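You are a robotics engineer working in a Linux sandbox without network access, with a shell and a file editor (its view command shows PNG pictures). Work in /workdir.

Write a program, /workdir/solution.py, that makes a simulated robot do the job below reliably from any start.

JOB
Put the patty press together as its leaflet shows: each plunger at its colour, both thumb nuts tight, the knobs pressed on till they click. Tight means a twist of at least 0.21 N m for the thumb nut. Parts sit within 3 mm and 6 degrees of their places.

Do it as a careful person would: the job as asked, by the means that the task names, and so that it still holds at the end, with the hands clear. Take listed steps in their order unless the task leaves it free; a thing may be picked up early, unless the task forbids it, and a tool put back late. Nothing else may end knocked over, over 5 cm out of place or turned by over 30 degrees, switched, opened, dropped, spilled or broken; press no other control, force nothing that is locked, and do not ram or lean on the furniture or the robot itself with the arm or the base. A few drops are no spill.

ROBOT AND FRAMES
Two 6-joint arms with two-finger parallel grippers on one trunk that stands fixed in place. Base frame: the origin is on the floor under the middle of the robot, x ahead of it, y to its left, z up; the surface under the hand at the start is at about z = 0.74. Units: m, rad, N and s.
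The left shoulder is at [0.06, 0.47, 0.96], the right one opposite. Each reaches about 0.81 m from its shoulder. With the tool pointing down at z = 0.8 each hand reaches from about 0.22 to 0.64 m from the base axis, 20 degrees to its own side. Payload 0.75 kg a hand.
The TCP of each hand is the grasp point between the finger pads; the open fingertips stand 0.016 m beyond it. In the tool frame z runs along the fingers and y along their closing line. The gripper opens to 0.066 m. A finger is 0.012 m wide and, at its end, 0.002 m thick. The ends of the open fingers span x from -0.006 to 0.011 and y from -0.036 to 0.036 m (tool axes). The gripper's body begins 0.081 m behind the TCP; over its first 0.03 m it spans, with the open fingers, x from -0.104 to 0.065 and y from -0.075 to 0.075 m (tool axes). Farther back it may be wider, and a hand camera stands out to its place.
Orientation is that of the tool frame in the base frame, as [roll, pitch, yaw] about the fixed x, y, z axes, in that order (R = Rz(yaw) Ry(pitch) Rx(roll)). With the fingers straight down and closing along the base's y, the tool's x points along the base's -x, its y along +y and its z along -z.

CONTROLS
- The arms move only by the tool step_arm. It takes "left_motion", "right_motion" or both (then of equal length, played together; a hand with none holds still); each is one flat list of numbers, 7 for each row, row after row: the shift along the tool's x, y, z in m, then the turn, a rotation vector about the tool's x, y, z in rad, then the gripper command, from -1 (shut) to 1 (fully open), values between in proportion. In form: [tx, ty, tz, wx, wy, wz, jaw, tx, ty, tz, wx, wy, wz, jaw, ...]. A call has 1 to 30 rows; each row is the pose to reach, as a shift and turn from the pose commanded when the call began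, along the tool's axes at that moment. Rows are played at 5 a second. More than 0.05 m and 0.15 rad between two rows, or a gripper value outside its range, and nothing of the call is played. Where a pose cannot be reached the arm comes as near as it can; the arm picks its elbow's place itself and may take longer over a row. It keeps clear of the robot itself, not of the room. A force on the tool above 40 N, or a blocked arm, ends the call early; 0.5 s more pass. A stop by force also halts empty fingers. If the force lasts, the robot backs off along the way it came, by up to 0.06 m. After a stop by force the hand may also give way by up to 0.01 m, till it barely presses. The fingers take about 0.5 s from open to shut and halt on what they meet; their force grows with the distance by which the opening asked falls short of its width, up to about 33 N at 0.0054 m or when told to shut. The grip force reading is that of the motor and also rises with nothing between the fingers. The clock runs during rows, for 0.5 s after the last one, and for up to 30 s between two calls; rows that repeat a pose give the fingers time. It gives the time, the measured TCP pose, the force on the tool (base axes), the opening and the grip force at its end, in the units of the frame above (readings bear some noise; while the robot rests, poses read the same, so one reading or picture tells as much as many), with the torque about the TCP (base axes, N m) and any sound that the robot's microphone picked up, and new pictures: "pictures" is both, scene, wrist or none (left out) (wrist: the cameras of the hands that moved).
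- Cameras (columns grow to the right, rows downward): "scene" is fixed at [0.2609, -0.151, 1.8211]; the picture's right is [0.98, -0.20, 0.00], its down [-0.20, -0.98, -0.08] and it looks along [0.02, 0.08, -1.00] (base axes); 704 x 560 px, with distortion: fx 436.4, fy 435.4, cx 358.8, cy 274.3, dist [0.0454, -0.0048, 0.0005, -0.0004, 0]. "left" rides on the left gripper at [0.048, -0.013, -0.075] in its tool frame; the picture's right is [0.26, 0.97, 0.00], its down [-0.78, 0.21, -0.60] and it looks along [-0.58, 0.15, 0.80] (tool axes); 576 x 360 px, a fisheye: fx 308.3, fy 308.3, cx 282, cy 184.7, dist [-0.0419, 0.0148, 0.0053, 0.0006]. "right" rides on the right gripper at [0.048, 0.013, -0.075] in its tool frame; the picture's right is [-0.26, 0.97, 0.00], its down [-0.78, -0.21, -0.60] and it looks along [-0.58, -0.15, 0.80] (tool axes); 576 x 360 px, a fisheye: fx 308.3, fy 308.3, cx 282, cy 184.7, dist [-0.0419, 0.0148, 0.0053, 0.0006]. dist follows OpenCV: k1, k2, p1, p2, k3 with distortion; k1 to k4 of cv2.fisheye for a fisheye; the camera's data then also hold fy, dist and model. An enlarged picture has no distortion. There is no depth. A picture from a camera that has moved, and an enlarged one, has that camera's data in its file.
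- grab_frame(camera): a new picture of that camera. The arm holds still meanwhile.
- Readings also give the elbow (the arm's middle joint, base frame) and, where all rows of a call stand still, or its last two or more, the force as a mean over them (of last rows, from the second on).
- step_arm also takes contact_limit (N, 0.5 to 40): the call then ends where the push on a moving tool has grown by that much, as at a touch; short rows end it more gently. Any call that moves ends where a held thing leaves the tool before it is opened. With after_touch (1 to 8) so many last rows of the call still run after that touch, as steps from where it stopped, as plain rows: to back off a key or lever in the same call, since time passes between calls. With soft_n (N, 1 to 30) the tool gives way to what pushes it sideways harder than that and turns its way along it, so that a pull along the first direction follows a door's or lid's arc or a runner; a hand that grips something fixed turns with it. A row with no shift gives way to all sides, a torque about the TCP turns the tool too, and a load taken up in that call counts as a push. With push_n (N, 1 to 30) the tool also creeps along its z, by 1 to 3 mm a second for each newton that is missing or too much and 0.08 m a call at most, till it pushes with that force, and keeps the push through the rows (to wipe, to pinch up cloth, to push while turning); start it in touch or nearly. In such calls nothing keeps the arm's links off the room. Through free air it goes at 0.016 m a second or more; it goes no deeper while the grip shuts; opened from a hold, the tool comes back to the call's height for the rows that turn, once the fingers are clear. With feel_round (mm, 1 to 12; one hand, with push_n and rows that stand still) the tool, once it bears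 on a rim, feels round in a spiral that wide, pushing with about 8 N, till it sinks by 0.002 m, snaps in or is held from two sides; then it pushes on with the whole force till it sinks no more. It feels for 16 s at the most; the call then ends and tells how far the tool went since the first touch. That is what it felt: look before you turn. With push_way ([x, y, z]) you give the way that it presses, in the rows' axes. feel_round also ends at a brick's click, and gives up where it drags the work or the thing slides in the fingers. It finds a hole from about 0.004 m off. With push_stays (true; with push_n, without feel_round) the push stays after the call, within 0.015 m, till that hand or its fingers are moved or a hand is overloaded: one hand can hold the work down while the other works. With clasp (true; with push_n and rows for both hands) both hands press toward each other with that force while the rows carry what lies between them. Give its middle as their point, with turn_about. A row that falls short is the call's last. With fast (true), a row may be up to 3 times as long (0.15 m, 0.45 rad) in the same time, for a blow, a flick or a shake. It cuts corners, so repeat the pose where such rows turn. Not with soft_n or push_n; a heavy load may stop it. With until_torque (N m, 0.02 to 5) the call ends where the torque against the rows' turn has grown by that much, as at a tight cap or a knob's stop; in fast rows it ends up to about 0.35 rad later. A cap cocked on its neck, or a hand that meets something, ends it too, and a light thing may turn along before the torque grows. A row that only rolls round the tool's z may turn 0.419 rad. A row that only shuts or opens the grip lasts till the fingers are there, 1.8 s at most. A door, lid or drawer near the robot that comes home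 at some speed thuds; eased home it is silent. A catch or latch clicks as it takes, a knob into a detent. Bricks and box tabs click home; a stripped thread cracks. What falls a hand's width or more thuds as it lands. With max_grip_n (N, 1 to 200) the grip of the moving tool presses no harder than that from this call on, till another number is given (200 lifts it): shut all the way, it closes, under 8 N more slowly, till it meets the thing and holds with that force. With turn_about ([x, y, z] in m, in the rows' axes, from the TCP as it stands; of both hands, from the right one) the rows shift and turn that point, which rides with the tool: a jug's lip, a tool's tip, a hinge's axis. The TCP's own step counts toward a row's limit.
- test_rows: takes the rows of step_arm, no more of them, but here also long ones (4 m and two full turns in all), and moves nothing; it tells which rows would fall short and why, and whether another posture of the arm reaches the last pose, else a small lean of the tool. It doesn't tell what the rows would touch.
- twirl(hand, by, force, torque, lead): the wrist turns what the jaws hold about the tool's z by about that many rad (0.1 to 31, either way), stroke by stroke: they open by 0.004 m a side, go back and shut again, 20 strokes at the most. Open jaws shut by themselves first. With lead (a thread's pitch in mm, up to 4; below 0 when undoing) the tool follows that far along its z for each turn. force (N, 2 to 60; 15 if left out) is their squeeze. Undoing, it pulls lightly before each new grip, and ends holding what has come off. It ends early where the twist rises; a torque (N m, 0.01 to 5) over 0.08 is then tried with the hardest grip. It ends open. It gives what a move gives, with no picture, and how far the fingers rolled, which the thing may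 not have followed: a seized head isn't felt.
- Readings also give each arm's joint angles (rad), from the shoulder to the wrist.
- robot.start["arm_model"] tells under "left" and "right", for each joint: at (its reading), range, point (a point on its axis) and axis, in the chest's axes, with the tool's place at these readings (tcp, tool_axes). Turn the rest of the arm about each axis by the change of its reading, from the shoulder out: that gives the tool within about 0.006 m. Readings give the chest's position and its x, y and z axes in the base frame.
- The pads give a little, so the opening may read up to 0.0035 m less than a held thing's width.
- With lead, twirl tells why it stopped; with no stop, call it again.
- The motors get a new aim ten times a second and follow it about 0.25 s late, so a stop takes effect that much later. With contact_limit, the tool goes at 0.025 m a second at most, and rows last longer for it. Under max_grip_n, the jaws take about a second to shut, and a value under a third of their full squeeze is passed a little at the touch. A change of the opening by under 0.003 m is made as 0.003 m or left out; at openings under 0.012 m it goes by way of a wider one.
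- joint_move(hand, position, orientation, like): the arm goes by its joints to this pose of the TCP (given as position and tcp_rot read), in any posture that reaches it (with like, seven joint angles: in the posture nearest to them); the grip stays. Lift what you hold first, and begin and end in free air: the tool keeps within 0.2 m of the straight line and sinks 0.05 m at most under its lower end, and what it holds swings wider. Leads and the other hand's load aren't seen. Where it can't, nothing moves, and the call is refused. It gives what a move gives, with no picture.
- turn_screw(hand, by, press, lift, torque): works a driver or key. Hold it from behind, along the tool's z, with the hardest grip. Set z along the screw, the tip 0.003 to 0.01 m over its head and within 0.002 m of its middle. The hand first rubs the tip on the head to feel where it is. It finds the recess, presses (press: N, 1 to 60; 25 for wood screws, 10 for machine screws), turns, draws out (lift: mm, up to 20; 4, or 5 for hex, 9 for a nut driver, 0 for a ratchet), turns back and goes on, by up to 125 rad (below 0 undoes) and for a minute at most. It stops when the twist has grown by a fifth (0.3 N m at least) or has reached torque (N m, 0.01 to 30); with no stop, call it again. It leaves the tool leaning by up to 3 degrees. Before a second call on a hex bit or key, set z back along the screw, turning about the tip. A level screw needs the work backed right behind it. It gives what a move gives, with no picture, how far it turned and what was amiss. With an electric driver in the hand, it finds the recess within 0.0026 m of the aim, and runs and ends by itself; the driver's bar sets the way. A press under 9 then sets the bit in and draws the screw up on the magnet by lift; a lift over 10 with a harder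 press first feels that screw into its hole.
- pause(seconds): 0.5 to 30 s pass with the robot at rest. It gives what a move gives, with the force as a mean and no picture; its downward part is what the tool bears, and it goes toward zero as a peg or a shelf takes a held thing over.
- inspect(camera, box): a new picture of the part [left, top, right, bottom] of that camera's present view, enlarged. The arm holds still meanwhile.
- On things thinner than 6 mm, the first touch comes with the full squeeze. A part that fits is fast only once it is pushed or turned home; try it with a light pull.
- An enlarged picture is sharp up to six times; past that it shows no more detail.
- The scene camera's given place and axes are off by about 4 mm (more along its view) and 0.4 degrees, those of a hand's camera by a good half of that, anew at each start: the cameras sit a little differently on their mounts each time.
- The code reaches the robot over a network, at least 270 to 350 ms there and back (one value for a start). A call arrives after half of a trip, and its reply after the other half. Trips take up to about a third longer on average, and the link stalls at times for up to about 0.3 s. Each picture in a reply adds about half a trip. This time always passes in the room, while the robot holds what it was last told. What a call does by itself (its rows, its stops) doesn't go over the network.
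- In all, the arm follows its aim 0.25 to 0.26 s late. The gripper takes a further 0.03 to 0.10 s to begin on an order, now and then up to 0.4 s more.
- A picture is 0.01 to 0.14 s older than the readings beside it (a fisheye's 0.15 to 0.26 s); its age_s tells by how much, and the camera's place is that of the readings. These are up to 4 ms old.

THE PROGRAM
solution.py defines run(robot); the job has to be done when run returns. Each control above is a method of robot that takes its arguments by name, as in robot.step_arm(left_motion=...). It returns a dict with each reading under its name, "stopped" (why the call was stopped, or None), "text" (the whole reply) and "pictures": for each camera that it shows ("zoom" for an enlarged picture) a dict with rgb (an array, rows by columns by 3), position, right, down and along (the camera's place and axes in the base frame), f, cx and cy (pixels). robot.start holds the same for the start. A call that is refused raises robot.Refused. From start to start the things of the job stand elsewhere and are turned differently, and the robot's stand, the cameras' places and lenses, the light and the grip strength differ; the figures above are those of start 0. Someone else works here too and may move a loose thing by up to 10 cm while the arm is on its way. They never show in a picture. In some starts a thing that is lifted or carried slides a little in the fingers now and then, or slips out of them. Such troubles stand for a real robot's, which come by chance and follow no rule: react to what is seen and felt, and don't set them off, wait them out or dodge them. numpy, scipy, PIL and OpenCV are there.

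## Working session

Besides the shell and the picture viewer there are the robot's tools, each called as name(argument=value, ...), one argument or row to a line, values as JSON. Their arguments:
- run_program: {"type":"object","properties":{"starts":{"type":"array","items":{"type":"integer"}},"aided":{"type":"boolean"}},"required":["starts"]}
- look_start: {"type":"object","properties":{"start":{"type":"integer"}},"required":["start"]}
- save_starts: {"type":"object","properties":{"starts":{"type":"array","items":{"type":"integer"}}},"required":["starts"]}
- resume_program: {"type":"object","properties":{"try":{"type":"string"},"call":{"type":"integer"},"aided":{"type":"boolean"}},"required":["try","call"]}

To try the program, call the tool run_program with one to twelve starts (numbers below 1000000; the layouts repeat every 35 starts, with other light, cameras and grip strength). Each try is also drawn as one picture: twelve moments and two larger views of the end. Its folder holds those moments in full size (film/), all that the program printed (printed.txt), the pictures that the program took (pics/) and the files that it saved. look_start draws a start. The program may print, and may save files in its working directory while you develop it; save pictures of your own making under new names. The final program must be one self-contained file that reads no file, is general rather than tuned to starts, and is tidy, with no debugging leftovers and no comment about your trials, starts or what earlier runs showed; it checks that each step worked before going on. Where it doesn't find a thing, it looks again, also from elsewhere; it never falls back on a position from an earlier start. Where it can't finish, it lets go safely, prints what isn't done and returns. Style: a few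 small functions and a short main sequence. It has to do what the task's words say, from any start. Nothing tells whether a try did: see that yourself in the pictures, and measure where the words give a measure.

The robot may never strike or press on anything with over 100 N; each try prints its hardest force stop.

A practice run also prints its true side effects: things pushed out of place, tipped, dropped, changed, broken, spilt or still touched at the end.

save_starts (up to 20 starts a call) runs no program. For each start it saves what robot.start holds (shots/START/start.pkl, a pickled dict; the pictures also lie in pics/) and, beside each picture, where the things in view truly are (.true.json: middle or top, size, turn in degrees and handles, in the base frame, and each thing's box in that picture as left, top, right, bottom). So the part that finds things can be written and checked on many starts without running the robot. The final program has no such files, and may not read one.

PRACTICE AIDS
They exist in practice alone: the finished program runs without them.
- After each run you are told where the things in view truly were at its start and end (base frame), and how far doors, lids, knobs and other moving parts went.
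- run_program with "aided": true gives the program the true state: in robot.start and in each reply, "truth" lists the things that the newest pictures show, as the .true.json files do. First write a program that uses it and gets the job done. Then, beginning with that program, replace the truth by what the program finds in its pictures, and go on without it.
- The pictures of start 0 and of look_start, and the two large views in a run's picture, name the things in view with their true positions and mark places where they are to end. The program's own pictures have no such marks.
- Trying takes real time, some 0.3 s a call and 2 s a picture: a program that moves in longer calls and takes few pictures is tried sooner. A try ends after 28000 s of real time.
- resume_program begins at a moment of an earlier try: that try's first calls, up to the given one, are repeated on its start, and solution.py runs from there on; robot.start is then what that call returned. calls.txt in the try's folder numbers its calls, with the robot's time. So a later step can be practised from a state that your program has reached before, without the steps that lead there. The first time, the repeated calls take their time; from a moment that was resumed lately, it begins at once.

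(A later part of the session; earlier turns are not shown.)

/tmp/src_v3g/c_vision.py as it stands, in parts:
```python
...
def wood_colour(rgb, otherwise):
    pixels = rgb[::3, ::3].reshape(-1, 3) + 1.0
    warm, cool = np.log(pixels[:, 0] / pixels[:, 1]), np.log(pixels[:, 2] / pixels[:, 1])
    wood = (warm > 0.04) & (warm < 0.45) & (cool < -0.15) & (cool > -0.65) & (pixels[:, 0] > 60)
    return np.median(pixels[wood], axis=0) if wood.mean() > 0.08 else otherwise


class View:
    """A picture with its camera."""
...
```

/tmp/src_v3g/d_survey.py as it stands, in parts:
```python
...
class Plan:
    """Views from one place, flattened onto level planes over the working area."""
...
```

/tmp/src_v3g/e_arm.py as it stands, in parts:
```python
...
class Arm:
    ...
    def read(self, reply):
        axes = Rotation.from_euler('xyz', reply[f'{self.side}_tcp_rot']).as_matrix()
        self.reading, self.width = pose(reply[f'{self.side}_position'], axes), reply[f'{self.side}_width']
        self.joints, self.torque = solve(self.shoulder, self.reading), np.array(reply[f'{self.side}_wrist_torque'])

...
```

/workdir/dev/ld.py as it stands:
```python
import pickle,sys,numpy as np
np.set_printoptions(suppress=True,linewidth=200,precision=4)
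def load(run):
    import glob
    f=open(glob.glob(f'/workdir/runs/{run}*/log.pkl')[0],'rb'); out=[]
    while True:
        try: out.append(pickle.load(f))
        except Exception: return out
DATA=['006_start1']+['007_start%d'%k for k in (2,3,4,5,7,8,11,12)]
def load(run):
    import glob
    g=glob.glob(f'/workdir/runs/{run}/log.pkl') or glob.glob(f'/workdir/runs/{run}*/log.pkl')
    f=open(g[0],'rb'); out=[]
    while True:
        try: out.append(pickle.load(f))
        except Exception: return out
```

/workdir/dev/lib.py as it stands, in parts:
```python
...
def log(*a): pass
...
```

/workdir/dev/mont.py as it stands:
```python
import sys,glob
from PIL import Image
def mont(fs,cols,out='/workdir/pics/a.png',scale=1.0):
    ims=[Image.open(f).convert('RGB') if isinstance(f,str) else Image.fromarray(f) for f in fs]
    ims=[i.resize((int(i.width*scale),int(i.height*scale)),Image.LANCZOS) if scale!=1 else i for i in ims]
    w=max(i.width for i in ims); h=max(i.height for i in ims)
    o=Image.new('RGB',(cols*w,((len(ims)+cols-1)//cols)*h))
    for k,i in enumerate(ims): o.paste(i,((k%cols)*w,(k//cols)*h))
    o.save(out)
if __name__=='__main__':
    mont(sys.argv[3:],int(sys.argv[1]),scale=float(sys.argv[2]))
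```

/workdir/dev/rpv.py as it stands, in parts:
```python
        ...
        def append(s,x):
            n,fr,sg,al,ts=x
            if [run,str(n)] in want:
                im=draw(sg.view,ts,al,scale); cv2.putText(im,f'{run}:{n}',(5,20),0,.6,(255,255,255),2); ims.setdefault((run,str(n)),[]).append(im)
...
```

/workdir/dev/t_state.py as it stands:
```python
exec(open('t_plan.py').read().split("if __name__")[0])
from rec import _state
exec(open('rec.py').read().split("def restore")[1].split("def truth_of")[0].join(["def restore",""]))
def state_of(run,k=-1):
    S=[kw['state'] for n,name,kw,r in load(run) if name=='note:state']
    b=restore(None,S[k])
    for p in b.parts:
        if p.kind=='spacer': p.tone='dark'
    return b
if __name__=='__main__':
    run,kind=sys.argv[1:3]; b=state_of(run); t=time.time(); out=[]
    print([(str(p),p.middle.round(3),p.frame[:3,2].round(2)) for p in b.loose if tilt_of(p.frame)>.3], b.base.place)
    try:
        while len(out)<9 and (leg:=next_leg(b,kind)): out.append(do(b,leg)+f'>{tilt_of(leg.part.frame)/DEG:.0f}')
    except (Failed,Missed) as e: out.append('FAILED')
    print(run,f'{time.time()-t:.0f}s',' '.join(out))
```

```bash
cd /workdir/dev; cat > extremes.py <<'E'
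exec(open('lib.py').read())
import pickle,os,re
ran={int(d.split('start')[1]) for d in glob.glob('/workdir/runs/0[2-9]*_start*') if int(os.path.basename(d)[:3])>=22}
R=[]
for f in sorted(glob.glob('/workdir/shots/*/start.pkl')):
    st=pickle.load(open(f,'rb')); k=int(f.split('/')[-2]); r=[k]
    for c in('scene','left','right'):
        rgb=st['pictures'][c]['rgb']; w=wood_colour(rgb,np.full(3,np.nan)); g=rgb[...,1].astype(np.float32)
        lap=abs(cv2.Laplacian(g,cv2.CV_32F))
        r+=[w[0],np.log(w[0]/w[1]),np.log(w[2]/w[1]),np.median(lap)/np.median(g)*100,(rgb.max(2)>250).mean()*100]
    p=st['pictures']['scene']; r+=[*p['position'],p['f']/p['position'][2]]
    R.append(r)
R=np.array(R); names=[c+'_'+n for c in 'SLR' for n in('bright','warm','cool','noise','sat')]+['x','y','z','f']
for j,n in enumerate(names,1):
    v=R[:,j]; ok=~np.isnan(v); o=np.argsort(v[ok]); K=R[ok,0][o].astype(int); V=v[ok][o]
    f=lambda i:f"{K[i]}{'*'*(K[i] in ran)}:{V[i]:.2f}"
    print(f'{n:9}',(~ok).sum(),' '.join(map(f,(0,1,2))),f'| {np.median(V):.2f} |',' '.join(map(f,(-3,-2,-1))))
E
OMP_NUM_THREADS=1 python extremes.py
```

```text
S_bright  0 147:79.00 229*:84.00 198:100.00 | 130.00 | 182:162.00 141:174.00 199:175.00
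S_warm    0 187:0.14 248:0.18 81:0.18 | 0.25 | 253:0.33 151:0.35 182:0.35
S_cool    0 253:-0.45 151:-0.43 80:-0.43 | -0.35 | 6*:-0.26 226:-0.26 81:-0.24
S_noise   0 183:2.15 158:2.38 5*:2.41 | 4.92 | 181:9.43 198:10.20 223:11.76
S_sat     0 107:0.00 11*:0.00 115:0.00 | 0.01 | 141:0.54 1*:0.81 199:0.93
L_bright  0 178:121.00 82:122.00 89:125.00 | 158.50 | 157:211.00 85:212.00 154:217.00
L_warm    0 153:0.15 7*:0.15 76:0.17 | 0.23 | 70:0.31 118:0.31 151:0.33
L_cool    0 111:-0.45 10*:-0.43 118:-0.43 | -0.35 | 123:-0.27 14*:-0.27 226:-0.26
L_noise   0 115:1.71 140:1.79 215:1.85 | 3.45 | 108:6.59 218:6.67 105:6.82
L_sat     0 108:0.00 111:0.00 116:0.00 | 0.17 | 154:7.15 157:7.58 85:8.93
R_bright  4 180:122.00 123:123.00 77:126.00 | 157.50 | 151:202.00 122:208.00 147:233.00
R_warm    4 228:0.16 7*:0.16 226:0.16 | 0.22 | 219:0.31 227:0.33 10*:0.34
R_cool    4 199:-0.45 10*:-0.44 214:-0.43 | -0.34 | 178:-0.26 226:-0.26 81:-0.24
R_noise   0 73:1.65 17*:1.74 257:1.74 | 3.21 | 72:6.06 177:6.12 109:6.52
R_sat     0 0*:0.00 109:0.00 108:0.00 | 0.01 | 122:4.30 113:5.22 147:11.42
x         0 121:-0.12 213:-0.08 85:-0.08 | 0.19 | 4*:0.32 119:0.32 81:0.33
y         0 192*:-0.76 229*:-0.74 80:-0.44 | -0.07 | 147:0.22 154:0.24 223:0.38
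z         0 192*:1.39 229*:1.44 152:1.74 | 1.82 | 146:2.17 86:2.17 196:2.23
f         0 212:210.20 195:213.94 182:233.55 | 316.01 | 78:383.84 229*:400.60 192*:495.96
```

```bash
cd /workdir; cmp solution.py runs/040_start44/solution.py && echo same
```

```text
same
```

run_program(
  starts=[147,198,223,151,187,81,85,199,253,212],
  aided=true,
)

```text
start 147: the program ran to its end; ended at 450 s after 190 calls; force stops 0; side effects: none; picture: runs/041_start147/film.png
truly, at the start (base frame, m): ejector disc middle [0.537, 0.426, 0.747], turned 20.0 degrees; mould ring middle [0.641, 0.01, 0.761], turned 63.0 degrees; red plunger middle [0.457, -0.145, 0.792], turned -98.0 degrees; ejector disc middle [0.619, 0.433, 0.747], turned 124.0 degrees; mould ring middle [0.669, 0.281, 0.761], turned -30.0 degrees; yellow plunger middle [0.351, -0.065, 0.792], turned -82.0 degrees; ejector disc middle [0.437, 0.364, 0.747], turned -34.0 degrees; mould ring middle [0.312, 0.431, 0.761], turned -103.0 degrees; green plunger middle [0.674, -0.068, 0.792], turned 175.0 degrees; bridge bar middle [0.412, 0.129, 0.746], turned -100.0 degrees; spacer tube middle [0.332, 0.029, 0.767], turned -145.0 degrees; spacer tube middle [0.653, -0.183, 0.767], turned -157.0 degrees; red plunger knob middle [0.355, -0.213, 0.753], turned -134.0 degrees; yellow plunger knob middle [0.43, -0.218, 0.753], turned 45.0 degrees; green plunger knob middle [0.567, -0.158, 0.753], turned -71.0 degrees; thumb nut middle [0.328, 0.158, 0.747], turned 101.0 degrees
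truly, at the end (base frame, m): ejector disc middle [0.52, 0.075, 0.761], turned -98.0 degrees; mould ring middle [0.641, 0.01, 0.761], turned 63.0 degrees; red plunger middle [0.457, -0.145, 0.792], turned -98.0 degrees; ejector disc middle [0.52, 0.009, 0.761], turned 32.0 degrees; mould ring middle [0.52, 0.075, 0.775], turned -53.0 degrees; yellow plunger middle [0.351, -0.065, 0.792], turned -82.0 degrees; ejector disc middle [0.519, 0.141, 0.761], turned -56.0 degrees; mould ring middle [0.519, 0.142, 0.775], turned -61.0 degrees; green plunger middle [0.674, -0.068, 0.792], turned 175.0 degrees; bridge bar middle [0.412, 0.129, 0.746], turned -100.0 degrees; spacer tube middle [0.332, 0.029, 0.767], turned -145.0 degrees; spacer tube middle [0.653, -0.183, 0.767], turned -157.0 degrees; red plunger knob middle [0.355, -0.213, 0.753], turned -134.0 degrees; yellow plunger knob middle [0.43, -0.218, 0.753], turned 45.0 degrees; green plunger knob middle [0.567, -0.158, 0.753], turned -71.0 degrees; thumb nut middle [0.328, 0.158, 0.747], turned 101.0 degrees
Looking again: no way was found to bring a ring to its place.
Looking again: no way was found to bring a ring to its place.
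Looking again: no way was found to bring a ring to its place.
Looking again: no way was found to bring a ring to its place.
Looking again: no way was found to bring a ring to its place.
Looking again: no way was found to bring a ring to its place.
Looking again: no way was found to bring a ring to its place.
Not done: not every ring could be fitted; no plunger is on; no spacer is on; no bar is on; no nut is on; no knob is on.

start 198: the program ran to its end; ended at 2304 s after 876 calls; force stops 0; side effects: none; picture: runs/041_start198/film.png
truly, at the start (base frame, m): ejector disc middle [0.367, 0.329, 0.747], turned 55.0 degrees; mould ring middle [0.295, 0.188, 0.761], turned -49.0 degrees; red plunger middle [0.413, -0.265, 0.792], turned 104.0 degrees; ejector disc middle [0.603, 0.357, 0.747], turned -135.0 degrees; mould ring middle [0.416, 0.229, 0.761], turned 39.0 degrees; yellow plunger middle [0.331, -0.255, 0.792], turned -151.0 degrees; ejector disc middle [0.606, -0.057, 0.747], turned -120.0 degrees; mould ring middle [0.574, 0.11, 0.761], turned 40.0 degrees; green plunger middle [0.564, -0.257, 0.792], turned 120.0 degrees; bridge bar middle [0.376, -0.05, 0.746], turned -95.0 degrees; spacer tube middle [0.661, 0.064, 0.767], turned 86.0 degrees; spacer tube middle [0.586, 0.189, 0.767], turned 2.0 degrees; red plunger knob middle [0.319, -0.346, 0.753], turned -91.0 degrees; yellow plunger knob middle [0.483, -0.29, 0.753], turned -19.0 degrees; green plunger knob middle [0.638, -0.355, 0.753], turned -118.0 degrees; thumb nut middle [0.316, 0.029, 0.747], turned 77.0 degrees
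truly, at the end (base frame, m): mould ring middle [0.47, -0.091, 0.775], turned -83.0 degrees; red plunger middle [0.472, 0.04, 0.821], turned 95.0 degrees; mould ring middle [0.471, 0.04, 0.775], turned 27.0 degrees; yellow plunger middle [0.47, -0.026, 0.821], turned -133.0 degrees; mould ring middle [0.47, -0.026, 0.775], turned 35.0 degrees; green plunger middle [0.471, -0.092, 0.821], turned 141.0 degrees; bridge bar middle [0.47, -0.025, 0.815], turned -90.0 degrees; spacer tube middle [0.47, -0.144, 0.781], turned 2.0 degrees; spacer tube middle [0.47, 0.092, 0.781], turned -16.0 degrees; red plunger knob middle [0.472, 0.04, 0.876], turned -5.0 degrees; yellow plunger knob middle [0.47, -0.026, 0.876], turned 15.0 degrees; green plunger knob middle [0.471, -0.092, 0.876], turned -86.0 degrees; thumb nut middle [0.47, 0.093, 0.828], turned 65.0 degrees; thumb nut middle [0.469, -0.143, 0.828], turned 116.0 degrees; ketchup sample middle [0.355, 0.485, 0.76], turned -90.0 degrees; white plug middle [0.451, -0.594, 0.747], turned -90.0 degrees
The patty press is put together.

start 223: the program ran to its end; ended at 2479 s after 942 calls; force stops 0; side effects: none; picture: runs/041_start223/film.png
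truly, at the start (base frame, m): ejector disc middle [0.386, 0.421, 0.747], turned 25.0 degrees; mould ring middle [0.345, 0.271, 0.761], turned -110.0 degrees; red plunger middle [0.421, -0.122, 0.792], turned 91.0 degrees; ejector disc middle [0.552, 0.324, 0.747], turned 91.0 degrees; mould ring middle [0.293, 0.171, 0.761], turned 163.0 degrees; yellow plunger middle [0.308, -0.126, 0.792], turned 168.0 degrees; ejector disc middle [0.648, 0.316, 0.747], turned -30.0 degrees; mould ring middle [0.599, 0.031, 0.761], turned 166.0 degrees; green plunger middle [0.517, -0.116, 0.792], turned -132.0 degrees; bridge bar middle [0.384, 0.075, 0.746], turned -91.0 degrees; spacer tube middle [0.566, 0.213, 0.767], turned 174.0 degrees; spacer tube middle [0.598, -0.083, 0.767], turned 101.0 degrees; red plunger knob middle [0.311, -0.232, 0.753], turned -65.0 degrees; yellow plunger knob middle [0.393, -0.239, 0.753], turned -91.0 degrees; green plunger knob middle [0.657, -0.069, 0.753], turned 19.0 degrees; thumb nut middle [0.275, 0.301, 0.747], turned 171.0 degrees
truly, at the end (base frame, m): mould ring middle [0.47, 0.074, 0.775], turned -121.0 degrees; red plunger middle [0.469, 0.141, 0.821], turned 143.0 degrees; mould ring middle [0.47, 0.14, 0.775], turned 176.0 degrees; yellow plunger middle [0.469, 0.074, 0.821], turned -169.0 degrees; mould ring middle [0.47, 0.009, 0.775], turned 156.0 degrees; green plunger middle [0.47, 0.008, 0.821], turned -121.0 degrees; bridge bar middle [0.469, 0.075, 0.815], turned -91.0 degrees; spacer tube middle [0.471, 0.192, 0.781], turned 165.0 degrees; spacer tube middle [0.467, -0.043, 0.781], turned 111.0 degrees; red plunger knob middle [0.469, 0.141, 0.876], turned -26.0 degrees; yellow plunger knob middle [0.469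, 0.074, 0.876], turned -53.0 degrees; green plunger knob middle [0.47, 0.008, 0.876], turned 35.0 degrees; thumb nut middle [0.47, 0.192, 0.828], turned -111.0 degrees; thumb nut middle [0.468, -0.044, 0.828], turned 108.0 degrees; ketchup sample middle [0.355, 0.585, 0.76], turned -90.0 degrees; burger sauce sample middle [0.355, 0.503, 0.76], turned -90.0 degrees
The patty press is put together.

start 151: the program ran to its end; ended at 2658 s after 1015 calls; force stops 0; side effects: none; picture: runs/041_start151/film.png
truly, at the start (base frame, m): ejector disc middle [0.485, 0.364, 0.747], turned -139.0 degrees; mould ring middle [0.357, 0.025, 0.761], turned 170.0 degrees; red plunger middle [0.462, -0.202, 0.792], turned -93.0 degrees; ejector disc middle [0.656, 0.23, 0.747], turned -165.0 degrees; mould ring middle [0.542, 0.235, 0.761], turned -126.0 degrees; yellow plunger middle [0.383, -0.176, 0.792], turned 118.0 degrees; ejector disc middle [0.705, 0.368, 0.747], turned 149.0 degrees; mould ring middle [0.648, 0.036, 0.761], turned -176.0 degrees; green plunger middle [0.561, -0.216, 0.792], turned -88.0 degrees; bridge bar middle [0.433, 0.031, 0.746], turned -90.0 degrees; spacer tube middle [0.39, 0.278, 0.767], turned -109.0 degrees; spacer tube middle [0.638, -0.067, 0.767], turned -166.0 degrees; red plunger knob middle [0.415, -0.276, 0.753], turned -39.0 degrees; yellow plunger knob middle [0.548, -0.28, 0.753], turned -48.0 degrees; green plunger knob middle [0.638, -0.258, 0.753], turned -175.0 degrees; thumb nut middle [0.405, 0.213, 0.747], turned 104.0 degrees
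truly, at the end (base frame, m): mould ring middle [0.52, -0.042, 0.775], turned 154.0 degrees; red plunger middle [0.52, 0.089, 0.821], turned -49.0 degrees; mould ring middle [0.52, 0.09, 0.775], turned -144.0 degrees; yellow plunger middle [0.521, 0.023, 0.821], turned 93.0 degrees; mould ring middle [0.52, 0.023, 0.775], turned 157.0 degrees; green plunger middle [0.521, -0.042, 0.821], turned -71.0 degrees; bridge bar middle [0.52, 0.024, 0.815], turned -90.0 degrees; spacer tube middle [0.52, 0.142, 0.781], turned -114.0 degrees; spacer tube middle [0.518, -0.093, 0.781], turned -165.0 degrees; red plunger knob middle [0.52, 0.089, 0.876], turned 2.0 degrees; yellow plunger knob middle [0.521, 0.023, 0.876], turned -1.0 degrees; green plunger knob middle [0.521, -0.042, 0.876], turned -152.0 degrees; thumb nut middle [0.52, 0.142, 0.828], turned 93.0 degrees; thumb nut middle [0.519, -0.094, 0.828], turned -65.0 degrees; ketchup sample middle [0.405, 0.535, 0.76], turned -90.0 degrees; burger sauce sample middle [0.405, 0.453, 0.76], turned -90.0 degrees
Looking again: the disc is not where it was.
The patty press is put together.

start 187: the program ran to its end; ended at 2522 s after 928 calls; force stops 0; side effects: none; picture: runs/041_start187/film.png
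truly, at the start (base frame, m): ejector disc middle [0.305, 0.346, 0.747], turned -120.0 degrees; mould ring middle [0.391, 0.484, 0.761], turned -175.0 degrees; red plunger middle [0.472, -0.081, 0.792], turned 24.0 degrees; ejector disc middle [0.492, 0.407, 0.747], turned -10.0 degrees; mould ring middle [0.601, 0.467, 0.761], turned -133.0 degrees; yellow plunger middle [0.346, -0.058, 0.792], turned 131.0 degrees; ejector disc middle [0.29, 0.249, 0.747], turned 113.0 degrees; mould ring middle [0.616, 0.361, 0.761], turned 119.0 degrees; green plunger middle [0.607, 0.023, 0.792], turned 70.0 degrees; bridge bar middle [0.375, 0.137, 0.746], turned -86.0 degrees; spacer tube middle [0.568, 0.147, 0.767], turned 114.0 degrees; spacer tube middle [0.544, 0.348, 0.767], turned -4.0 degrees; red plunger knob middle [0.482, -0.182, 0.753], turned 69.0 degrees; yellow plunger knob middle [0.394, -0.171, 0.753], turned 6.0 degrees; green plunger knob middle [0.547, -0.11, 0.753], turned 105.0 degrees; thumb nut middle [0.298, 0.145, 0.747], turned -17.0 degrees
truly, at the end (base frame, m): mould ring middle [0.47, 0.19, 0.775], turned 149.0 degrees; red plunger middle [0.47, 0.191, 0.821], turned 72.0 degrees; mould ring middle [0.47, 0.124, 0.775], turned -172.0 degrees; yellow plunger middle [0.469, 0.124, 0.821], turned 152.0 degrees; mould ring middle [0.469, 0.059, 0.775], turned 86.0 degrees; green plunger middle [0.469, 0.059, 0.821], turned 64.0 degrees; bridge bar middle [0.47, 0.125, 0.815], turned -90.0 degrees; spacer tube middle [0.469, 0.006, 0.781], turned 78.0 degrees; spacer tube middle [0.47, 0.243, 0.781], turned -22.0 degrees; red plunger knob middle [0.47, 0.191, 0.876], turned 127.0 degrees; yellow plunger knob middle [0.469, 0.124, 0.876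], turned 53.0 degrees; green plunger knob middle [0.469, 0.059, 0.876], turned 122.0 degrees; thumb nut middle [0.47, 0.242, 0.828], turned -8.0 degrees; thumb nut middle [0.469, 0.006, 0.828], turned -41.0 degrees; ketchup sample middle [0.355, 0.635, 0.76], turned -90.0 degrees; burger sauce sample middle [0.355, 0.553, 0.76], turned -90.0 degrees
The patty press is put together.

start 81: the program ran to its end; ended at 2577 s after 958 calls; force stops 0; side effects: none; picture: runs/041_start81/film.png
truly, at the start (base frame, m): ejector disc middle [0.485, 0.364, 0.747], turned -139.0 degrees; mould ring middle [0.357, 0.025, 0.761], turned 170.0 degrees; red plunger middle [0.462, -0.202, 0.792], turned -93.0 degrees; ejector disc middle [0.656, 0.23, 0.747], turned -165.0 degrees; mould ring middle [0.542, 0.235, 0.761], turned -126.0 degrees; yellow plunger middle [0.383, -0.176, 0.792], turned 118.0 degrees; ejector disc middle [0.705, 0.368, 0.747], turned 149.0 degrees; mould ring middle [0.648, 0.036, 0.761], turned -176.0 degrees; green plunger middle [0.561, -0.216, 0.792], turned -88.0 degrees; bridge bar middle [0.433, 0.031, 0.746], turned -90.0 degrees; spacer tube middle [0.39, 0.278, 0.767], turned -109.0 degrees; spacer tube middle [0.638, -0.067, 0.767], turned -166.0 degrees; red plunger knob middle [0.415, -0.276, 0.753], turned -39.0 degrees; yellow plunger knob middle [0.548, -0.28, 0.753], turned -48.0 degrees; green plunger knob middle [0.638, -0.258, 0.753], turned -175.0 degrees; thumb nut middle [0.405, 0.213, 0.747], turned 104.0 degrees
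truly, at the end (base frame, m): mould ring middle [0.521, -0.041, 0.775], turned 154.0 degrees; red plunger middle [0.521, 0.09, 0.821], turned -48.0 degrees; mould ring middle [0.521, 0.089, 0.775], turned -138.0 degrees; yellow plunger middle [0.522, 0.022, 0.821], turned 150.0 degrees; mould ring middle [0.521, 0.023, 0.775], turned -166.0 degrees; green plunger middle [0.521, -0.041, 0.821], turned -72.0 degrees; bridge bar middle [0.521, 0.024, 0.815], turned -90.0 degrees; spacer tube middle [0.52, 0.142, 0.781], turned -115.0 degrees; spacer tube middle [0.52, -0.094, 0.781], turned -154.0 degrees; red plunger knob middle [0.521, 0.09, 0.876], turned 3.0 degrees; yellow plunger knob middle [0.522, 0.022, 0.876], turned -43.0 degrees; green plunger knob middle [0.521, -0.041, 0.876], turned -151.0 degrees; thumb nut middle [0.52, 0.142, 0.828], turned 80.0 degrees; thumb nut middle [0.521, -0.094, 0.828], turned -57.0 degrees; ketchup sample middle [0.405, 0.535, 0.76], turned -90.0 degrees; burger sauce sample middle [0.405, 0.453, 0.76], turned -90.0 degrees
The patty press is put together.

start 85: the program ran to its end; ended at 2325 s after 886 calls; force stops 0; side effects: none; picture: runs/041_start85/film.png
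truly, at the start (base frame, m): ejector disc middle [0.456, 0.329, 0.747], turned -23.0 degrees; mould ring middle [0.338, 0.343, 0.761], turned 175.0 degrees; red plunger middle [0.602, -0.04, 0.792], turned -1.0 degrees; ejector disc middle [0.319, 0.18, 0.747], turned -104.0 degrees; mould ring middle [0.59, 0.131, 0.761], turned 71.0 degrees; yellow plunger middle [0.284, -0.166, 0.792], turned 39.0 degrees; ejector disc middle [0.682, 0.277, 0.747], turned 85.0 degrees; mould ring middle [0.542, 0.299, 0.761], turned 7.0 degrees; green plunger middle [0.568, -0.107, 0.792], turned -79.0 degrees; bridge bar middle [0.386, 0.078, 0.746], turned -92.0 degrees; spacer tube middle [0.376, 0.259, 0.767], turned -26.0 degrees; spacer tube middle [0.284, -0.064, 0.767], turned -113.0 degrees; red plunger knob middle [0.465, -0.162, 0.753], turned -137.0 degrees; yellow plunger knob middle [0.495, -0.243, 0.753], turned 55.0 degrees; green plunger knob middle [0.646, -0.163, 0.753], turned 123.0 degrees; thumb nut middle [0.319, 0.055, 0.747], turned -31.0 degrees
truly, at the end (base frame, m): mould ring middle [0.471, 0.075, 0.775], turned 156.0 degrees; red plunger middle [0.472, 0.141, 0.821], turned 35.0 degrees; mould ring middle [0.472, 0.009, 0.775], turned 54.0 degrees; yellow plunger middle [0.472, 0.075, 0.821], turned 65.0 degrees; mould ring middle [0.471, 0.14, 0.775], turned -10.0 degrees; green plunger middle [0.472, 0.009, 0.821], turned -66.0 degrees; bridge bar middle [0.471, 0.075, 0.815], turned -90.0 degrees; spacer tube middle [0.47, 0.192, 0.781], turned -23.0 degrees; spacer tube middle [0.47, -0.043, 0.781], turned -120.0 degrees; red plunger knob middle [0.472, 0.141, 0.876], turned -90.0 degrees; yellow plunger knob middle [0.472, 0.075,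 0.876], turned 100.0 degrees; green plunger knob middle [0.472, 0.009, 0.876], turned 146.0 degrees; thumb nut middle [0.47, 0.193, 0.828], turned -20.0 degrees; thumb nut middle [0.471, -0.043, 0.828], turned -13.0 degrees; ketchup sample middle [0.355, 0.585, 0.76], turned -90.0 degrees; burger sauce sample middle [0.355, 0.503, 0.76], turned -90.0 degrees
The patty press is put together.

start 199: the program ran to its end; ended at 2391 s after 904 calls; force stops 0; side effects: none; picture: runs/041_start199/film.png
truly, at the start (base frame, m): ejector disc middle [0.293, 0.295, 0.747], turned 32.0 degrees; mould ring middle [0.324, 0.202, 0.761], turned -91.0 degrees; red plunger middle [0.407, -0.218, 0.792], turned -76.0 degrees; ejector disc middle [0.62, 0.286, 0.747], turned 82.0 degrees; mould ring middle [0.597, 0.045, 0.761], turned 31.0 degrees; yellow plunger middle [0.265, -0.281, 0.792], turned -43.0 degrees; ejector disc middle [0.604, 0.171, 0.747], turned -123.0 degrees; mould ring middle [0.47, 0.301, 0.761], turned -102.0 degrees; green plunger middle [0.595, -0.108, 0.792], turned 105.0 degrees; bridge bar middle [0.383, -0.001, 0.746], turned -88.0 degrees; spacer tube middle [0.394, 0.178, 0.767], turned -4.0 degrees; spacer tube middle [0.316, 0.102, 0.767], turned 23.0 degrees; red plunger knob middle [0.481, -0.302, 0.753], turned -2.0 degrees; yellow plunger knob middle [0.393, -0.305, 0.753], turned -14.0 degrees; green plunger knob middle [0.541, -0.301, 0.753], turned -128.0 degrees; thumb nut middle [0.31, -0.014, 0.747], turned -93.0 degrees
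truly, at the end (base frame, m): mould ring middle [0.471, 0.041, 0.775], turned -103.0 degrees; red plunger middle [0.472, 0.041, 0.821], turned -59.0 degrees; mould ring middle [0.471, -0.091, 0.775], turned 22.0 degrees; yellow plunger middle [0.472, -0.024, 0.821], turned -109.0 degrees; mould ring middle [0.472, -0.025, 0.775], turned -131.0 degrees; green plunger middle [0.471, -0.092, 0.821], turned 112.0 degrees; bridge bar middle [0.471, -0.025, 0.815], turned -90.0 degrees; spacer tube middle [0.47, 0.093, 0.781], turned -6.0 degrees; spacer tube middle [0.471, -0.143, 0.781], turned -2.0 degrees; red plunger knob middle [0.472, 0.041, 0.876], turned 57.0 degrees; yellow plunger knob middle [0.472, -0.024, 0.876], turned 16.0 degrees; green plunger knob middle [0.471, -0.092, 0.876], turned -105.0 degrees; thumb nut middle [0.47, 0.093, 0.828], turned -85.0 degrees; thumb nut middle [0.471, -0.143, 0.828], turned -41.0 degrees; ketchup sample middle [0.355, 0.485, 0.76], turned -90.0 degrees; barbecue sauce sample middle [0.443, 0.485, 0.76], turned -90.0 degrees
Looking again: stopped in row 6 (left hand): the held thing left the tool; the commanded pose is now the measured one.
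Looking again: stopped in row 13 (right hand): the held thing left the tool; the commanded pose is now the measured one.
The patty press is put together.

start 253: the program ran to its end; ended at 2575 s after 984 calls; force stops 0; side effects: none; picture: runs/041_start253/film.png
truly, at the start (base frame, m): ejector disc middle [0.609, 0.268, 0.747], turned -137.0 degrees; mould ring middle [0.31, 0.111, 0.761], turned 145.0 degrees; red plunger middle [0.5, -0.255, 0.792], turned -74.0 degrees; ejector disc middle [0.61, 0.167, 0.747], turned -47.0 degrees; mould ring middle [0.637, 0.039, 0.761], turned 65.0 degrees; yellow plunger middle [0.367, -0.249, 0.792], turned 107.0 degrees; ejector disc middle [0.632, -0.065, 0.747], turned -149.0 degrees; mould ring middle [0.375, 0.2, 0.761], turned -2.0 degrees; green plunger middle [0.536, -0.339, 0.792], turned 93.0 degrees; bridge bar middle [0.414, 0.012, 0.746], turned -87.0 degrees; spacer tube middle [0.604, -0.194, 0.767], turned 61.0 degrees; spacer tube middle [0.431, -0.238, 0.767], turned -26.0 degrees; red plunger knob middle [0.347, -0.357, 0.753], turned 107.0 degrees; yellow plunger knob middle [0.416, -0.345, 0.753], turned -61.0 degrees; green plunger knob middle [0.546, -0.409, 0.753], turned -86.0 degrees; thumb nut middle [0.355, -0.042, 0.747], turned 165.0 degrees
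truly, at the end (base frame, m): mould ring middle [0.518, -0.141, 0.775], turned 134.0 degrees; red plunger middle [0.521, -0.01, 0.821], turned -56.0 degrees; mould ring middle [0.519, -0.077, 0.775], turned 52.0 degrees; yellow plunger middle [0.519, -0.078, 0.821], turned 122.0 degrees; mould ring middle [0.52, -0.01, 0.775], turned 12.0 degrees; green plunger middle [0.519, -0.141, 0.821], turned 111.0 degrees; bridge bar middle [0.519, -0.077, 0.815], turned -91.0 degrees; spacer tube middle [0.521, 0.042, 0.781], turned 112.0 degrees; spacer tube middle [0.517, -0.195, 0.781], turned -27.0 degrees; red plunger knob middle [0.521, -0.01, 0.876], turned -170.0 degrees; yellow plunger knob middle [0.519, -0.078, 0.876], turned -40.0 degrees; green plunger knob middle [0.519, -0.141, 0.876], turned -58.0 degrees; thumb nut middle [0.52, 0.042, 0.828], turned 179.0 degrees; thumb nut middle [0.517, -0.194, 0.828], turned -52.0 degrees; ketchup sample middle [0.405, 0.435, 0.76], turned -90.0 degrees; tasting board middle [0.497, 0.655, 0.753], turned -90.0 degrees
Looking again: the left hand met something.
Looking again: the ring is not where it was.
The patty press is put together.

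start 212: the program ran to its end; ended at 2686 s after 989 calls; force stops 0; side effects: none; picture: runs/041_start212/film.png
truly, at the start (base frame, m): ejector disc middle [0.358, 0.266, 0.747], turned 160.0 degrees; mould ring middle [0.516, 0.114, 0.761], turned 179.0 degrees; red plunger middle [0.506, -0.273, 0.792], turned 80.0 degrees; ejector disc middle [0.5, 0.246, 0.747], turned -122.0 degrees; mould ring middle [0.373, 0.152, 0.761], turned 83.0 degrees; yellow plunger middle [0.418, -0.278, 0.792], turned -86.0 degrees; ejector disc middle [0.616, 0.15, 0.747], turned 164.0 degrees; mould ring middle [0.632, 0.02, 0.761], turned -157.0 degrees; green plunger middle [0.632, -0.233, 0.792], turned 4.0 degrees; bridge bar middle [0.431, -0.053, 0.746], turned -90.0 degrees; spacer tube middle [0.376, 0.027, 0.767], turned 85.0 degrees; spacer tube middle [0.627, -0.131, 0.767], turned -159.0 degrees; red plunger knob middle [0.348, -0.379, 0.753], turned 33.0 degrees; yellow plunger knob middle [0.431, -0.364, 0.753], turned 18.0 degrees; green plunger knob middle [0.571, -0.37, 0.753], turned 167.0 degrees; thumb nut middle [0.364, -0.053, 0.747], turned 51.0 degrees
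truly, at the end (base frame, m): mould ring middle [0.521, -0.009, 0.775], turned 160.0 degrees; red plunger middle [0.521, -0.009, 0.821], turned 93.0 degrees; mould ring middle [0.52, -0.141, 0.775], turned 42.0 degrees; yellow plunger middle [0.521, -0.075, 0.821], turned -72.0 degrees; mould ring middle [0.521, -0.075, 0.775], turned -130.0 degrees; green plunger middle [0.52, -0.142, 0.821], turned 17.0 degrees; bridge bar middle [0.52, -0.076, 0.815], turned -90.0 degrees; spacer tube middle [0.519, -0.193, 0.781], turned 55.0 degrees; spacer tube middle [0.52, 0.042, 0.781], turned -125.0 degrees; red plunger knob middle [0.521, -0.009, 0.876], turned 121.0 degrees; yellow plunger knob middle [0.521, -0.075, 0.876], turned 44.0 degrees; green plunger knob middle [0.52, -0.142, 0.876], turned -169.0 degrees; thumb nut middle [0.52, 0.043, 0.828], turned 66.0 degrees; thumb nut middle [0.519, -0.193, 0.828], turned -80.0 degrees; ketchup sample middle [0.405, 0.435, 0.76], turned -90.0 degrees; tasting board middle [0.497, 0.655, 0.753], turned -90.0 degrees
The patty press is put together.
```

```bash
cd /workdir/dev; python sm.py '041_*' | cut -c1-260 | grep -v "no way\|^ *$"; grep "survey [0-9]\|plan\|search" ../runs/041_start147/log.txt | cut -c1-170 | head -14; grep -B7 -A3 "hand met" ../runs/041_start253/log.txt | cut -c1-200
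```

```text
041_start147 di di(2@40) di ri[q0.48@88] ri 
    set() []
041_start151 di(2@19) di 
   !66 the disc is not where it was
    di ri ri[q0.0@133] ri pl* pl pl(2@246) pl sp sp ba(4@372) nu T2241:-0.51 T2:-0.48 nu T2165:-0.43 T5:-0.37 kn* kn P24 kn P28 kn(3@969) P20 {'snap'} []
041_start187 di di di ri ri[q0.0@109] ri[q0.0@131] pl pl* pl pl sp* sp sp ba nu T2188:-0.34 T7:-0.36 nu T2186:-0.27 T26:-0.27 kn* kn* kn P24 kn[q0.0@853] P24 kn[q0.0@890] P24 {'snap'} []
041_start198 di di di ri* ri ri ri[q0.0@154] pl pl pl sp* sp sp ba nu T2187:-0.34 T8:-0.30 nu T2176:-0.38 T16:-0.44 kn P20 kn[q0.0@805] P24 kn P24 {'snap'} []
041_start199 di* di(2@51) di(2@68) di 
   !134 stopped in row 6 (left hand): the held thing left the tool; the commanded pose is now the measured one
    ri[q0.0@148] ri ri pl pl(2@247) pl sp sp ba(4@378) nu T2167:-0.36 T10:-0.36 nu T2305:-0.41 
   !752 stopped in row 13 (right hand): the held thing left the tool; the commanded pose is now the measured one
    T138:-0.22 kn P24 kn P24 kn[q0.0@870] P16 {'snap'} []
041_start212 di* di* di(15@75) di di ri[q0.0@208] ri* ri[q0.0@258] ri pl pl pl sp* sp sp ba(2@464) nu T2196:-0.38 T9:-0.08 nu(3@670) T2229:-0.28 T2:-0.22 kn P24 kn P28 kn P24 {'snap'} []
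041_start223 di di di(2@54) ri[q0.0@83] ri[q0.0@103] ri pl* pl pl pl sp sp ba nu T2178:-0.38 T202:-0.26 T2:-0.24 nu(4@577) T2183:-0.24 T11:-0.34 kn P28 kn* kn* kn[q0.0@874] P24 kn[q0.0@905] P20 {'snap'} []
041_start253 di* di(2@50) di di 
   !139 the left hand met something
    ri[q0.0@153] 
   !175 the ring is not where it was
    ri ri pl pl pl(3@284)[q0.48@284] sp* sp sp ba(3@423) nu T2194:-0.29 T4:-0.21 nu T2228:-0.19 T2:-0.08 kn P24 kn P20 kn[q0.0@950] P24 {'snap'} []
041_start81 di di di(2@53) ri[q0.0@92] ri[q0.0@111] ri pl* pl* pl[q0.0@221] pl pl sp(2@301) sp ba nu T2179:-0.37 T103:-0.48 T2:-0.43 nu T2181:-0.32 T2:-0.26 kn* kn P24 kn P20 kn[q0.0@919] P16 {'snap'} []
041_start85 di(2@19) di di ri ri ri[q0.45@130] pl* pl pl pl(3@234)[q0.0@234] sp sp ba nu T2256:-0.29 T1:-0.20 nu T2176:-0.45 T8:-0.39 kn* kn P24 kn* kn P24 kn[q0.0@852] P20 {'snap'} []
11 survey 17 [0.51 0.08 0.74] []
19 plan disc 1.77 [[left 24.00 24.00 [1.23 -1.45] [0.84 -0.22]]] 
40 plan disc 0.78 [[left 12.00 12.00 [1.54 -1.46] [0.87 0.25]]] 
60 plan disc 0.00 [[left 0.00 0.00 [1.90 -1.89] [0.87 -1.88]]] 
88 survey 17 [0.51 0.08 0.74] []
88 plan ring 0.70 [[left 20.00 20.00 [0.86 0.03] [1.14 0.05]]] 
110 plan ring 0.46 [[left 8.00 8.00 [2.36 2.64] [0.95 1.35]]] 
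145 survey 17 [0.51 0.08 0.74] []
154 survey 17 [0.51 0.08 0.74] []
163 survey 17 [0.51 0.08 0.74] []
172 survey 17 [0.51 0.08 0.74] []
181 survey 17 [0.51 0.08 0.74] []
190 survey 17 [0.51 0.08 0.74] []
130 refit ring 0.69 [-0.06 0.04 0.00 0.00 0.00 0.00] 260
131 align 0 [[-0.01 0.02 -1.05 -8.23 -0.13 4.65]] [-0.84]
132 descent [[0.59 -1.34 4.07]]
136 OFF 7.46 False
137 align 4 [[-1.09 -0.48 0.82 -8.29 5.24 5.94]] [-2.45]
138 closed [54.20]
139 OFF 16.37 False
139 MISSED the left hand met something 
140 OFF 16.48 False
142 route 21.02 2
153 survey kept 16
```

```bash
cd /workdir/dev; cat > fmap.py <<'E'
# fmap.py RUN [k]: plan of the last survey with the foreign map of the k-th state note
exec(open('t_state.py').read().split("if __name__")[0])
run=sys.argv[1]; L=load(run); b=state_of(run,int(sys.argv[2]) if len(sys.argv)>2 else -1)
S=[];
for n,name,kw,r in L:
    if name=='grab_frame': S.append([View(r['pictures']['scene'])])
    if name=='inspect': S[-1].append(View(r['pictures']['zoom'],S[-1][0].wood))
plan=Plan(S[-1][1:]); rgb=(plan.levels[0]/1.4*255).clip(0,255).astype(np.uint8); im=rgb.copy()
im[b.foreign.cells]=(0,255,255); im[b.foreign.bulky]=(255,0,255)
mont([rgb[::-1,::-1].copy(),im[::-1,::-1].copy()],1)
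E
OMP_NUM_THREADS=1 python fmap.py 041_start147
```

```text
Traceback (most recent call last):
  File "/workdir/dev/fmap.py", line 2, in <module>
    exec(open('t_state.py').read().split("if __name__")[0])
    ~~~~^^^^^^^^^^^^^^^^^^^^^^^^^^^^^^^^^^^^^^^^^^^^^^^^^^^
  File "<string>", line 1
    exec(open('t_plan.py').read().split("
                                        ^
SyntaxError: unterminated string literal (detected at line 1)
```

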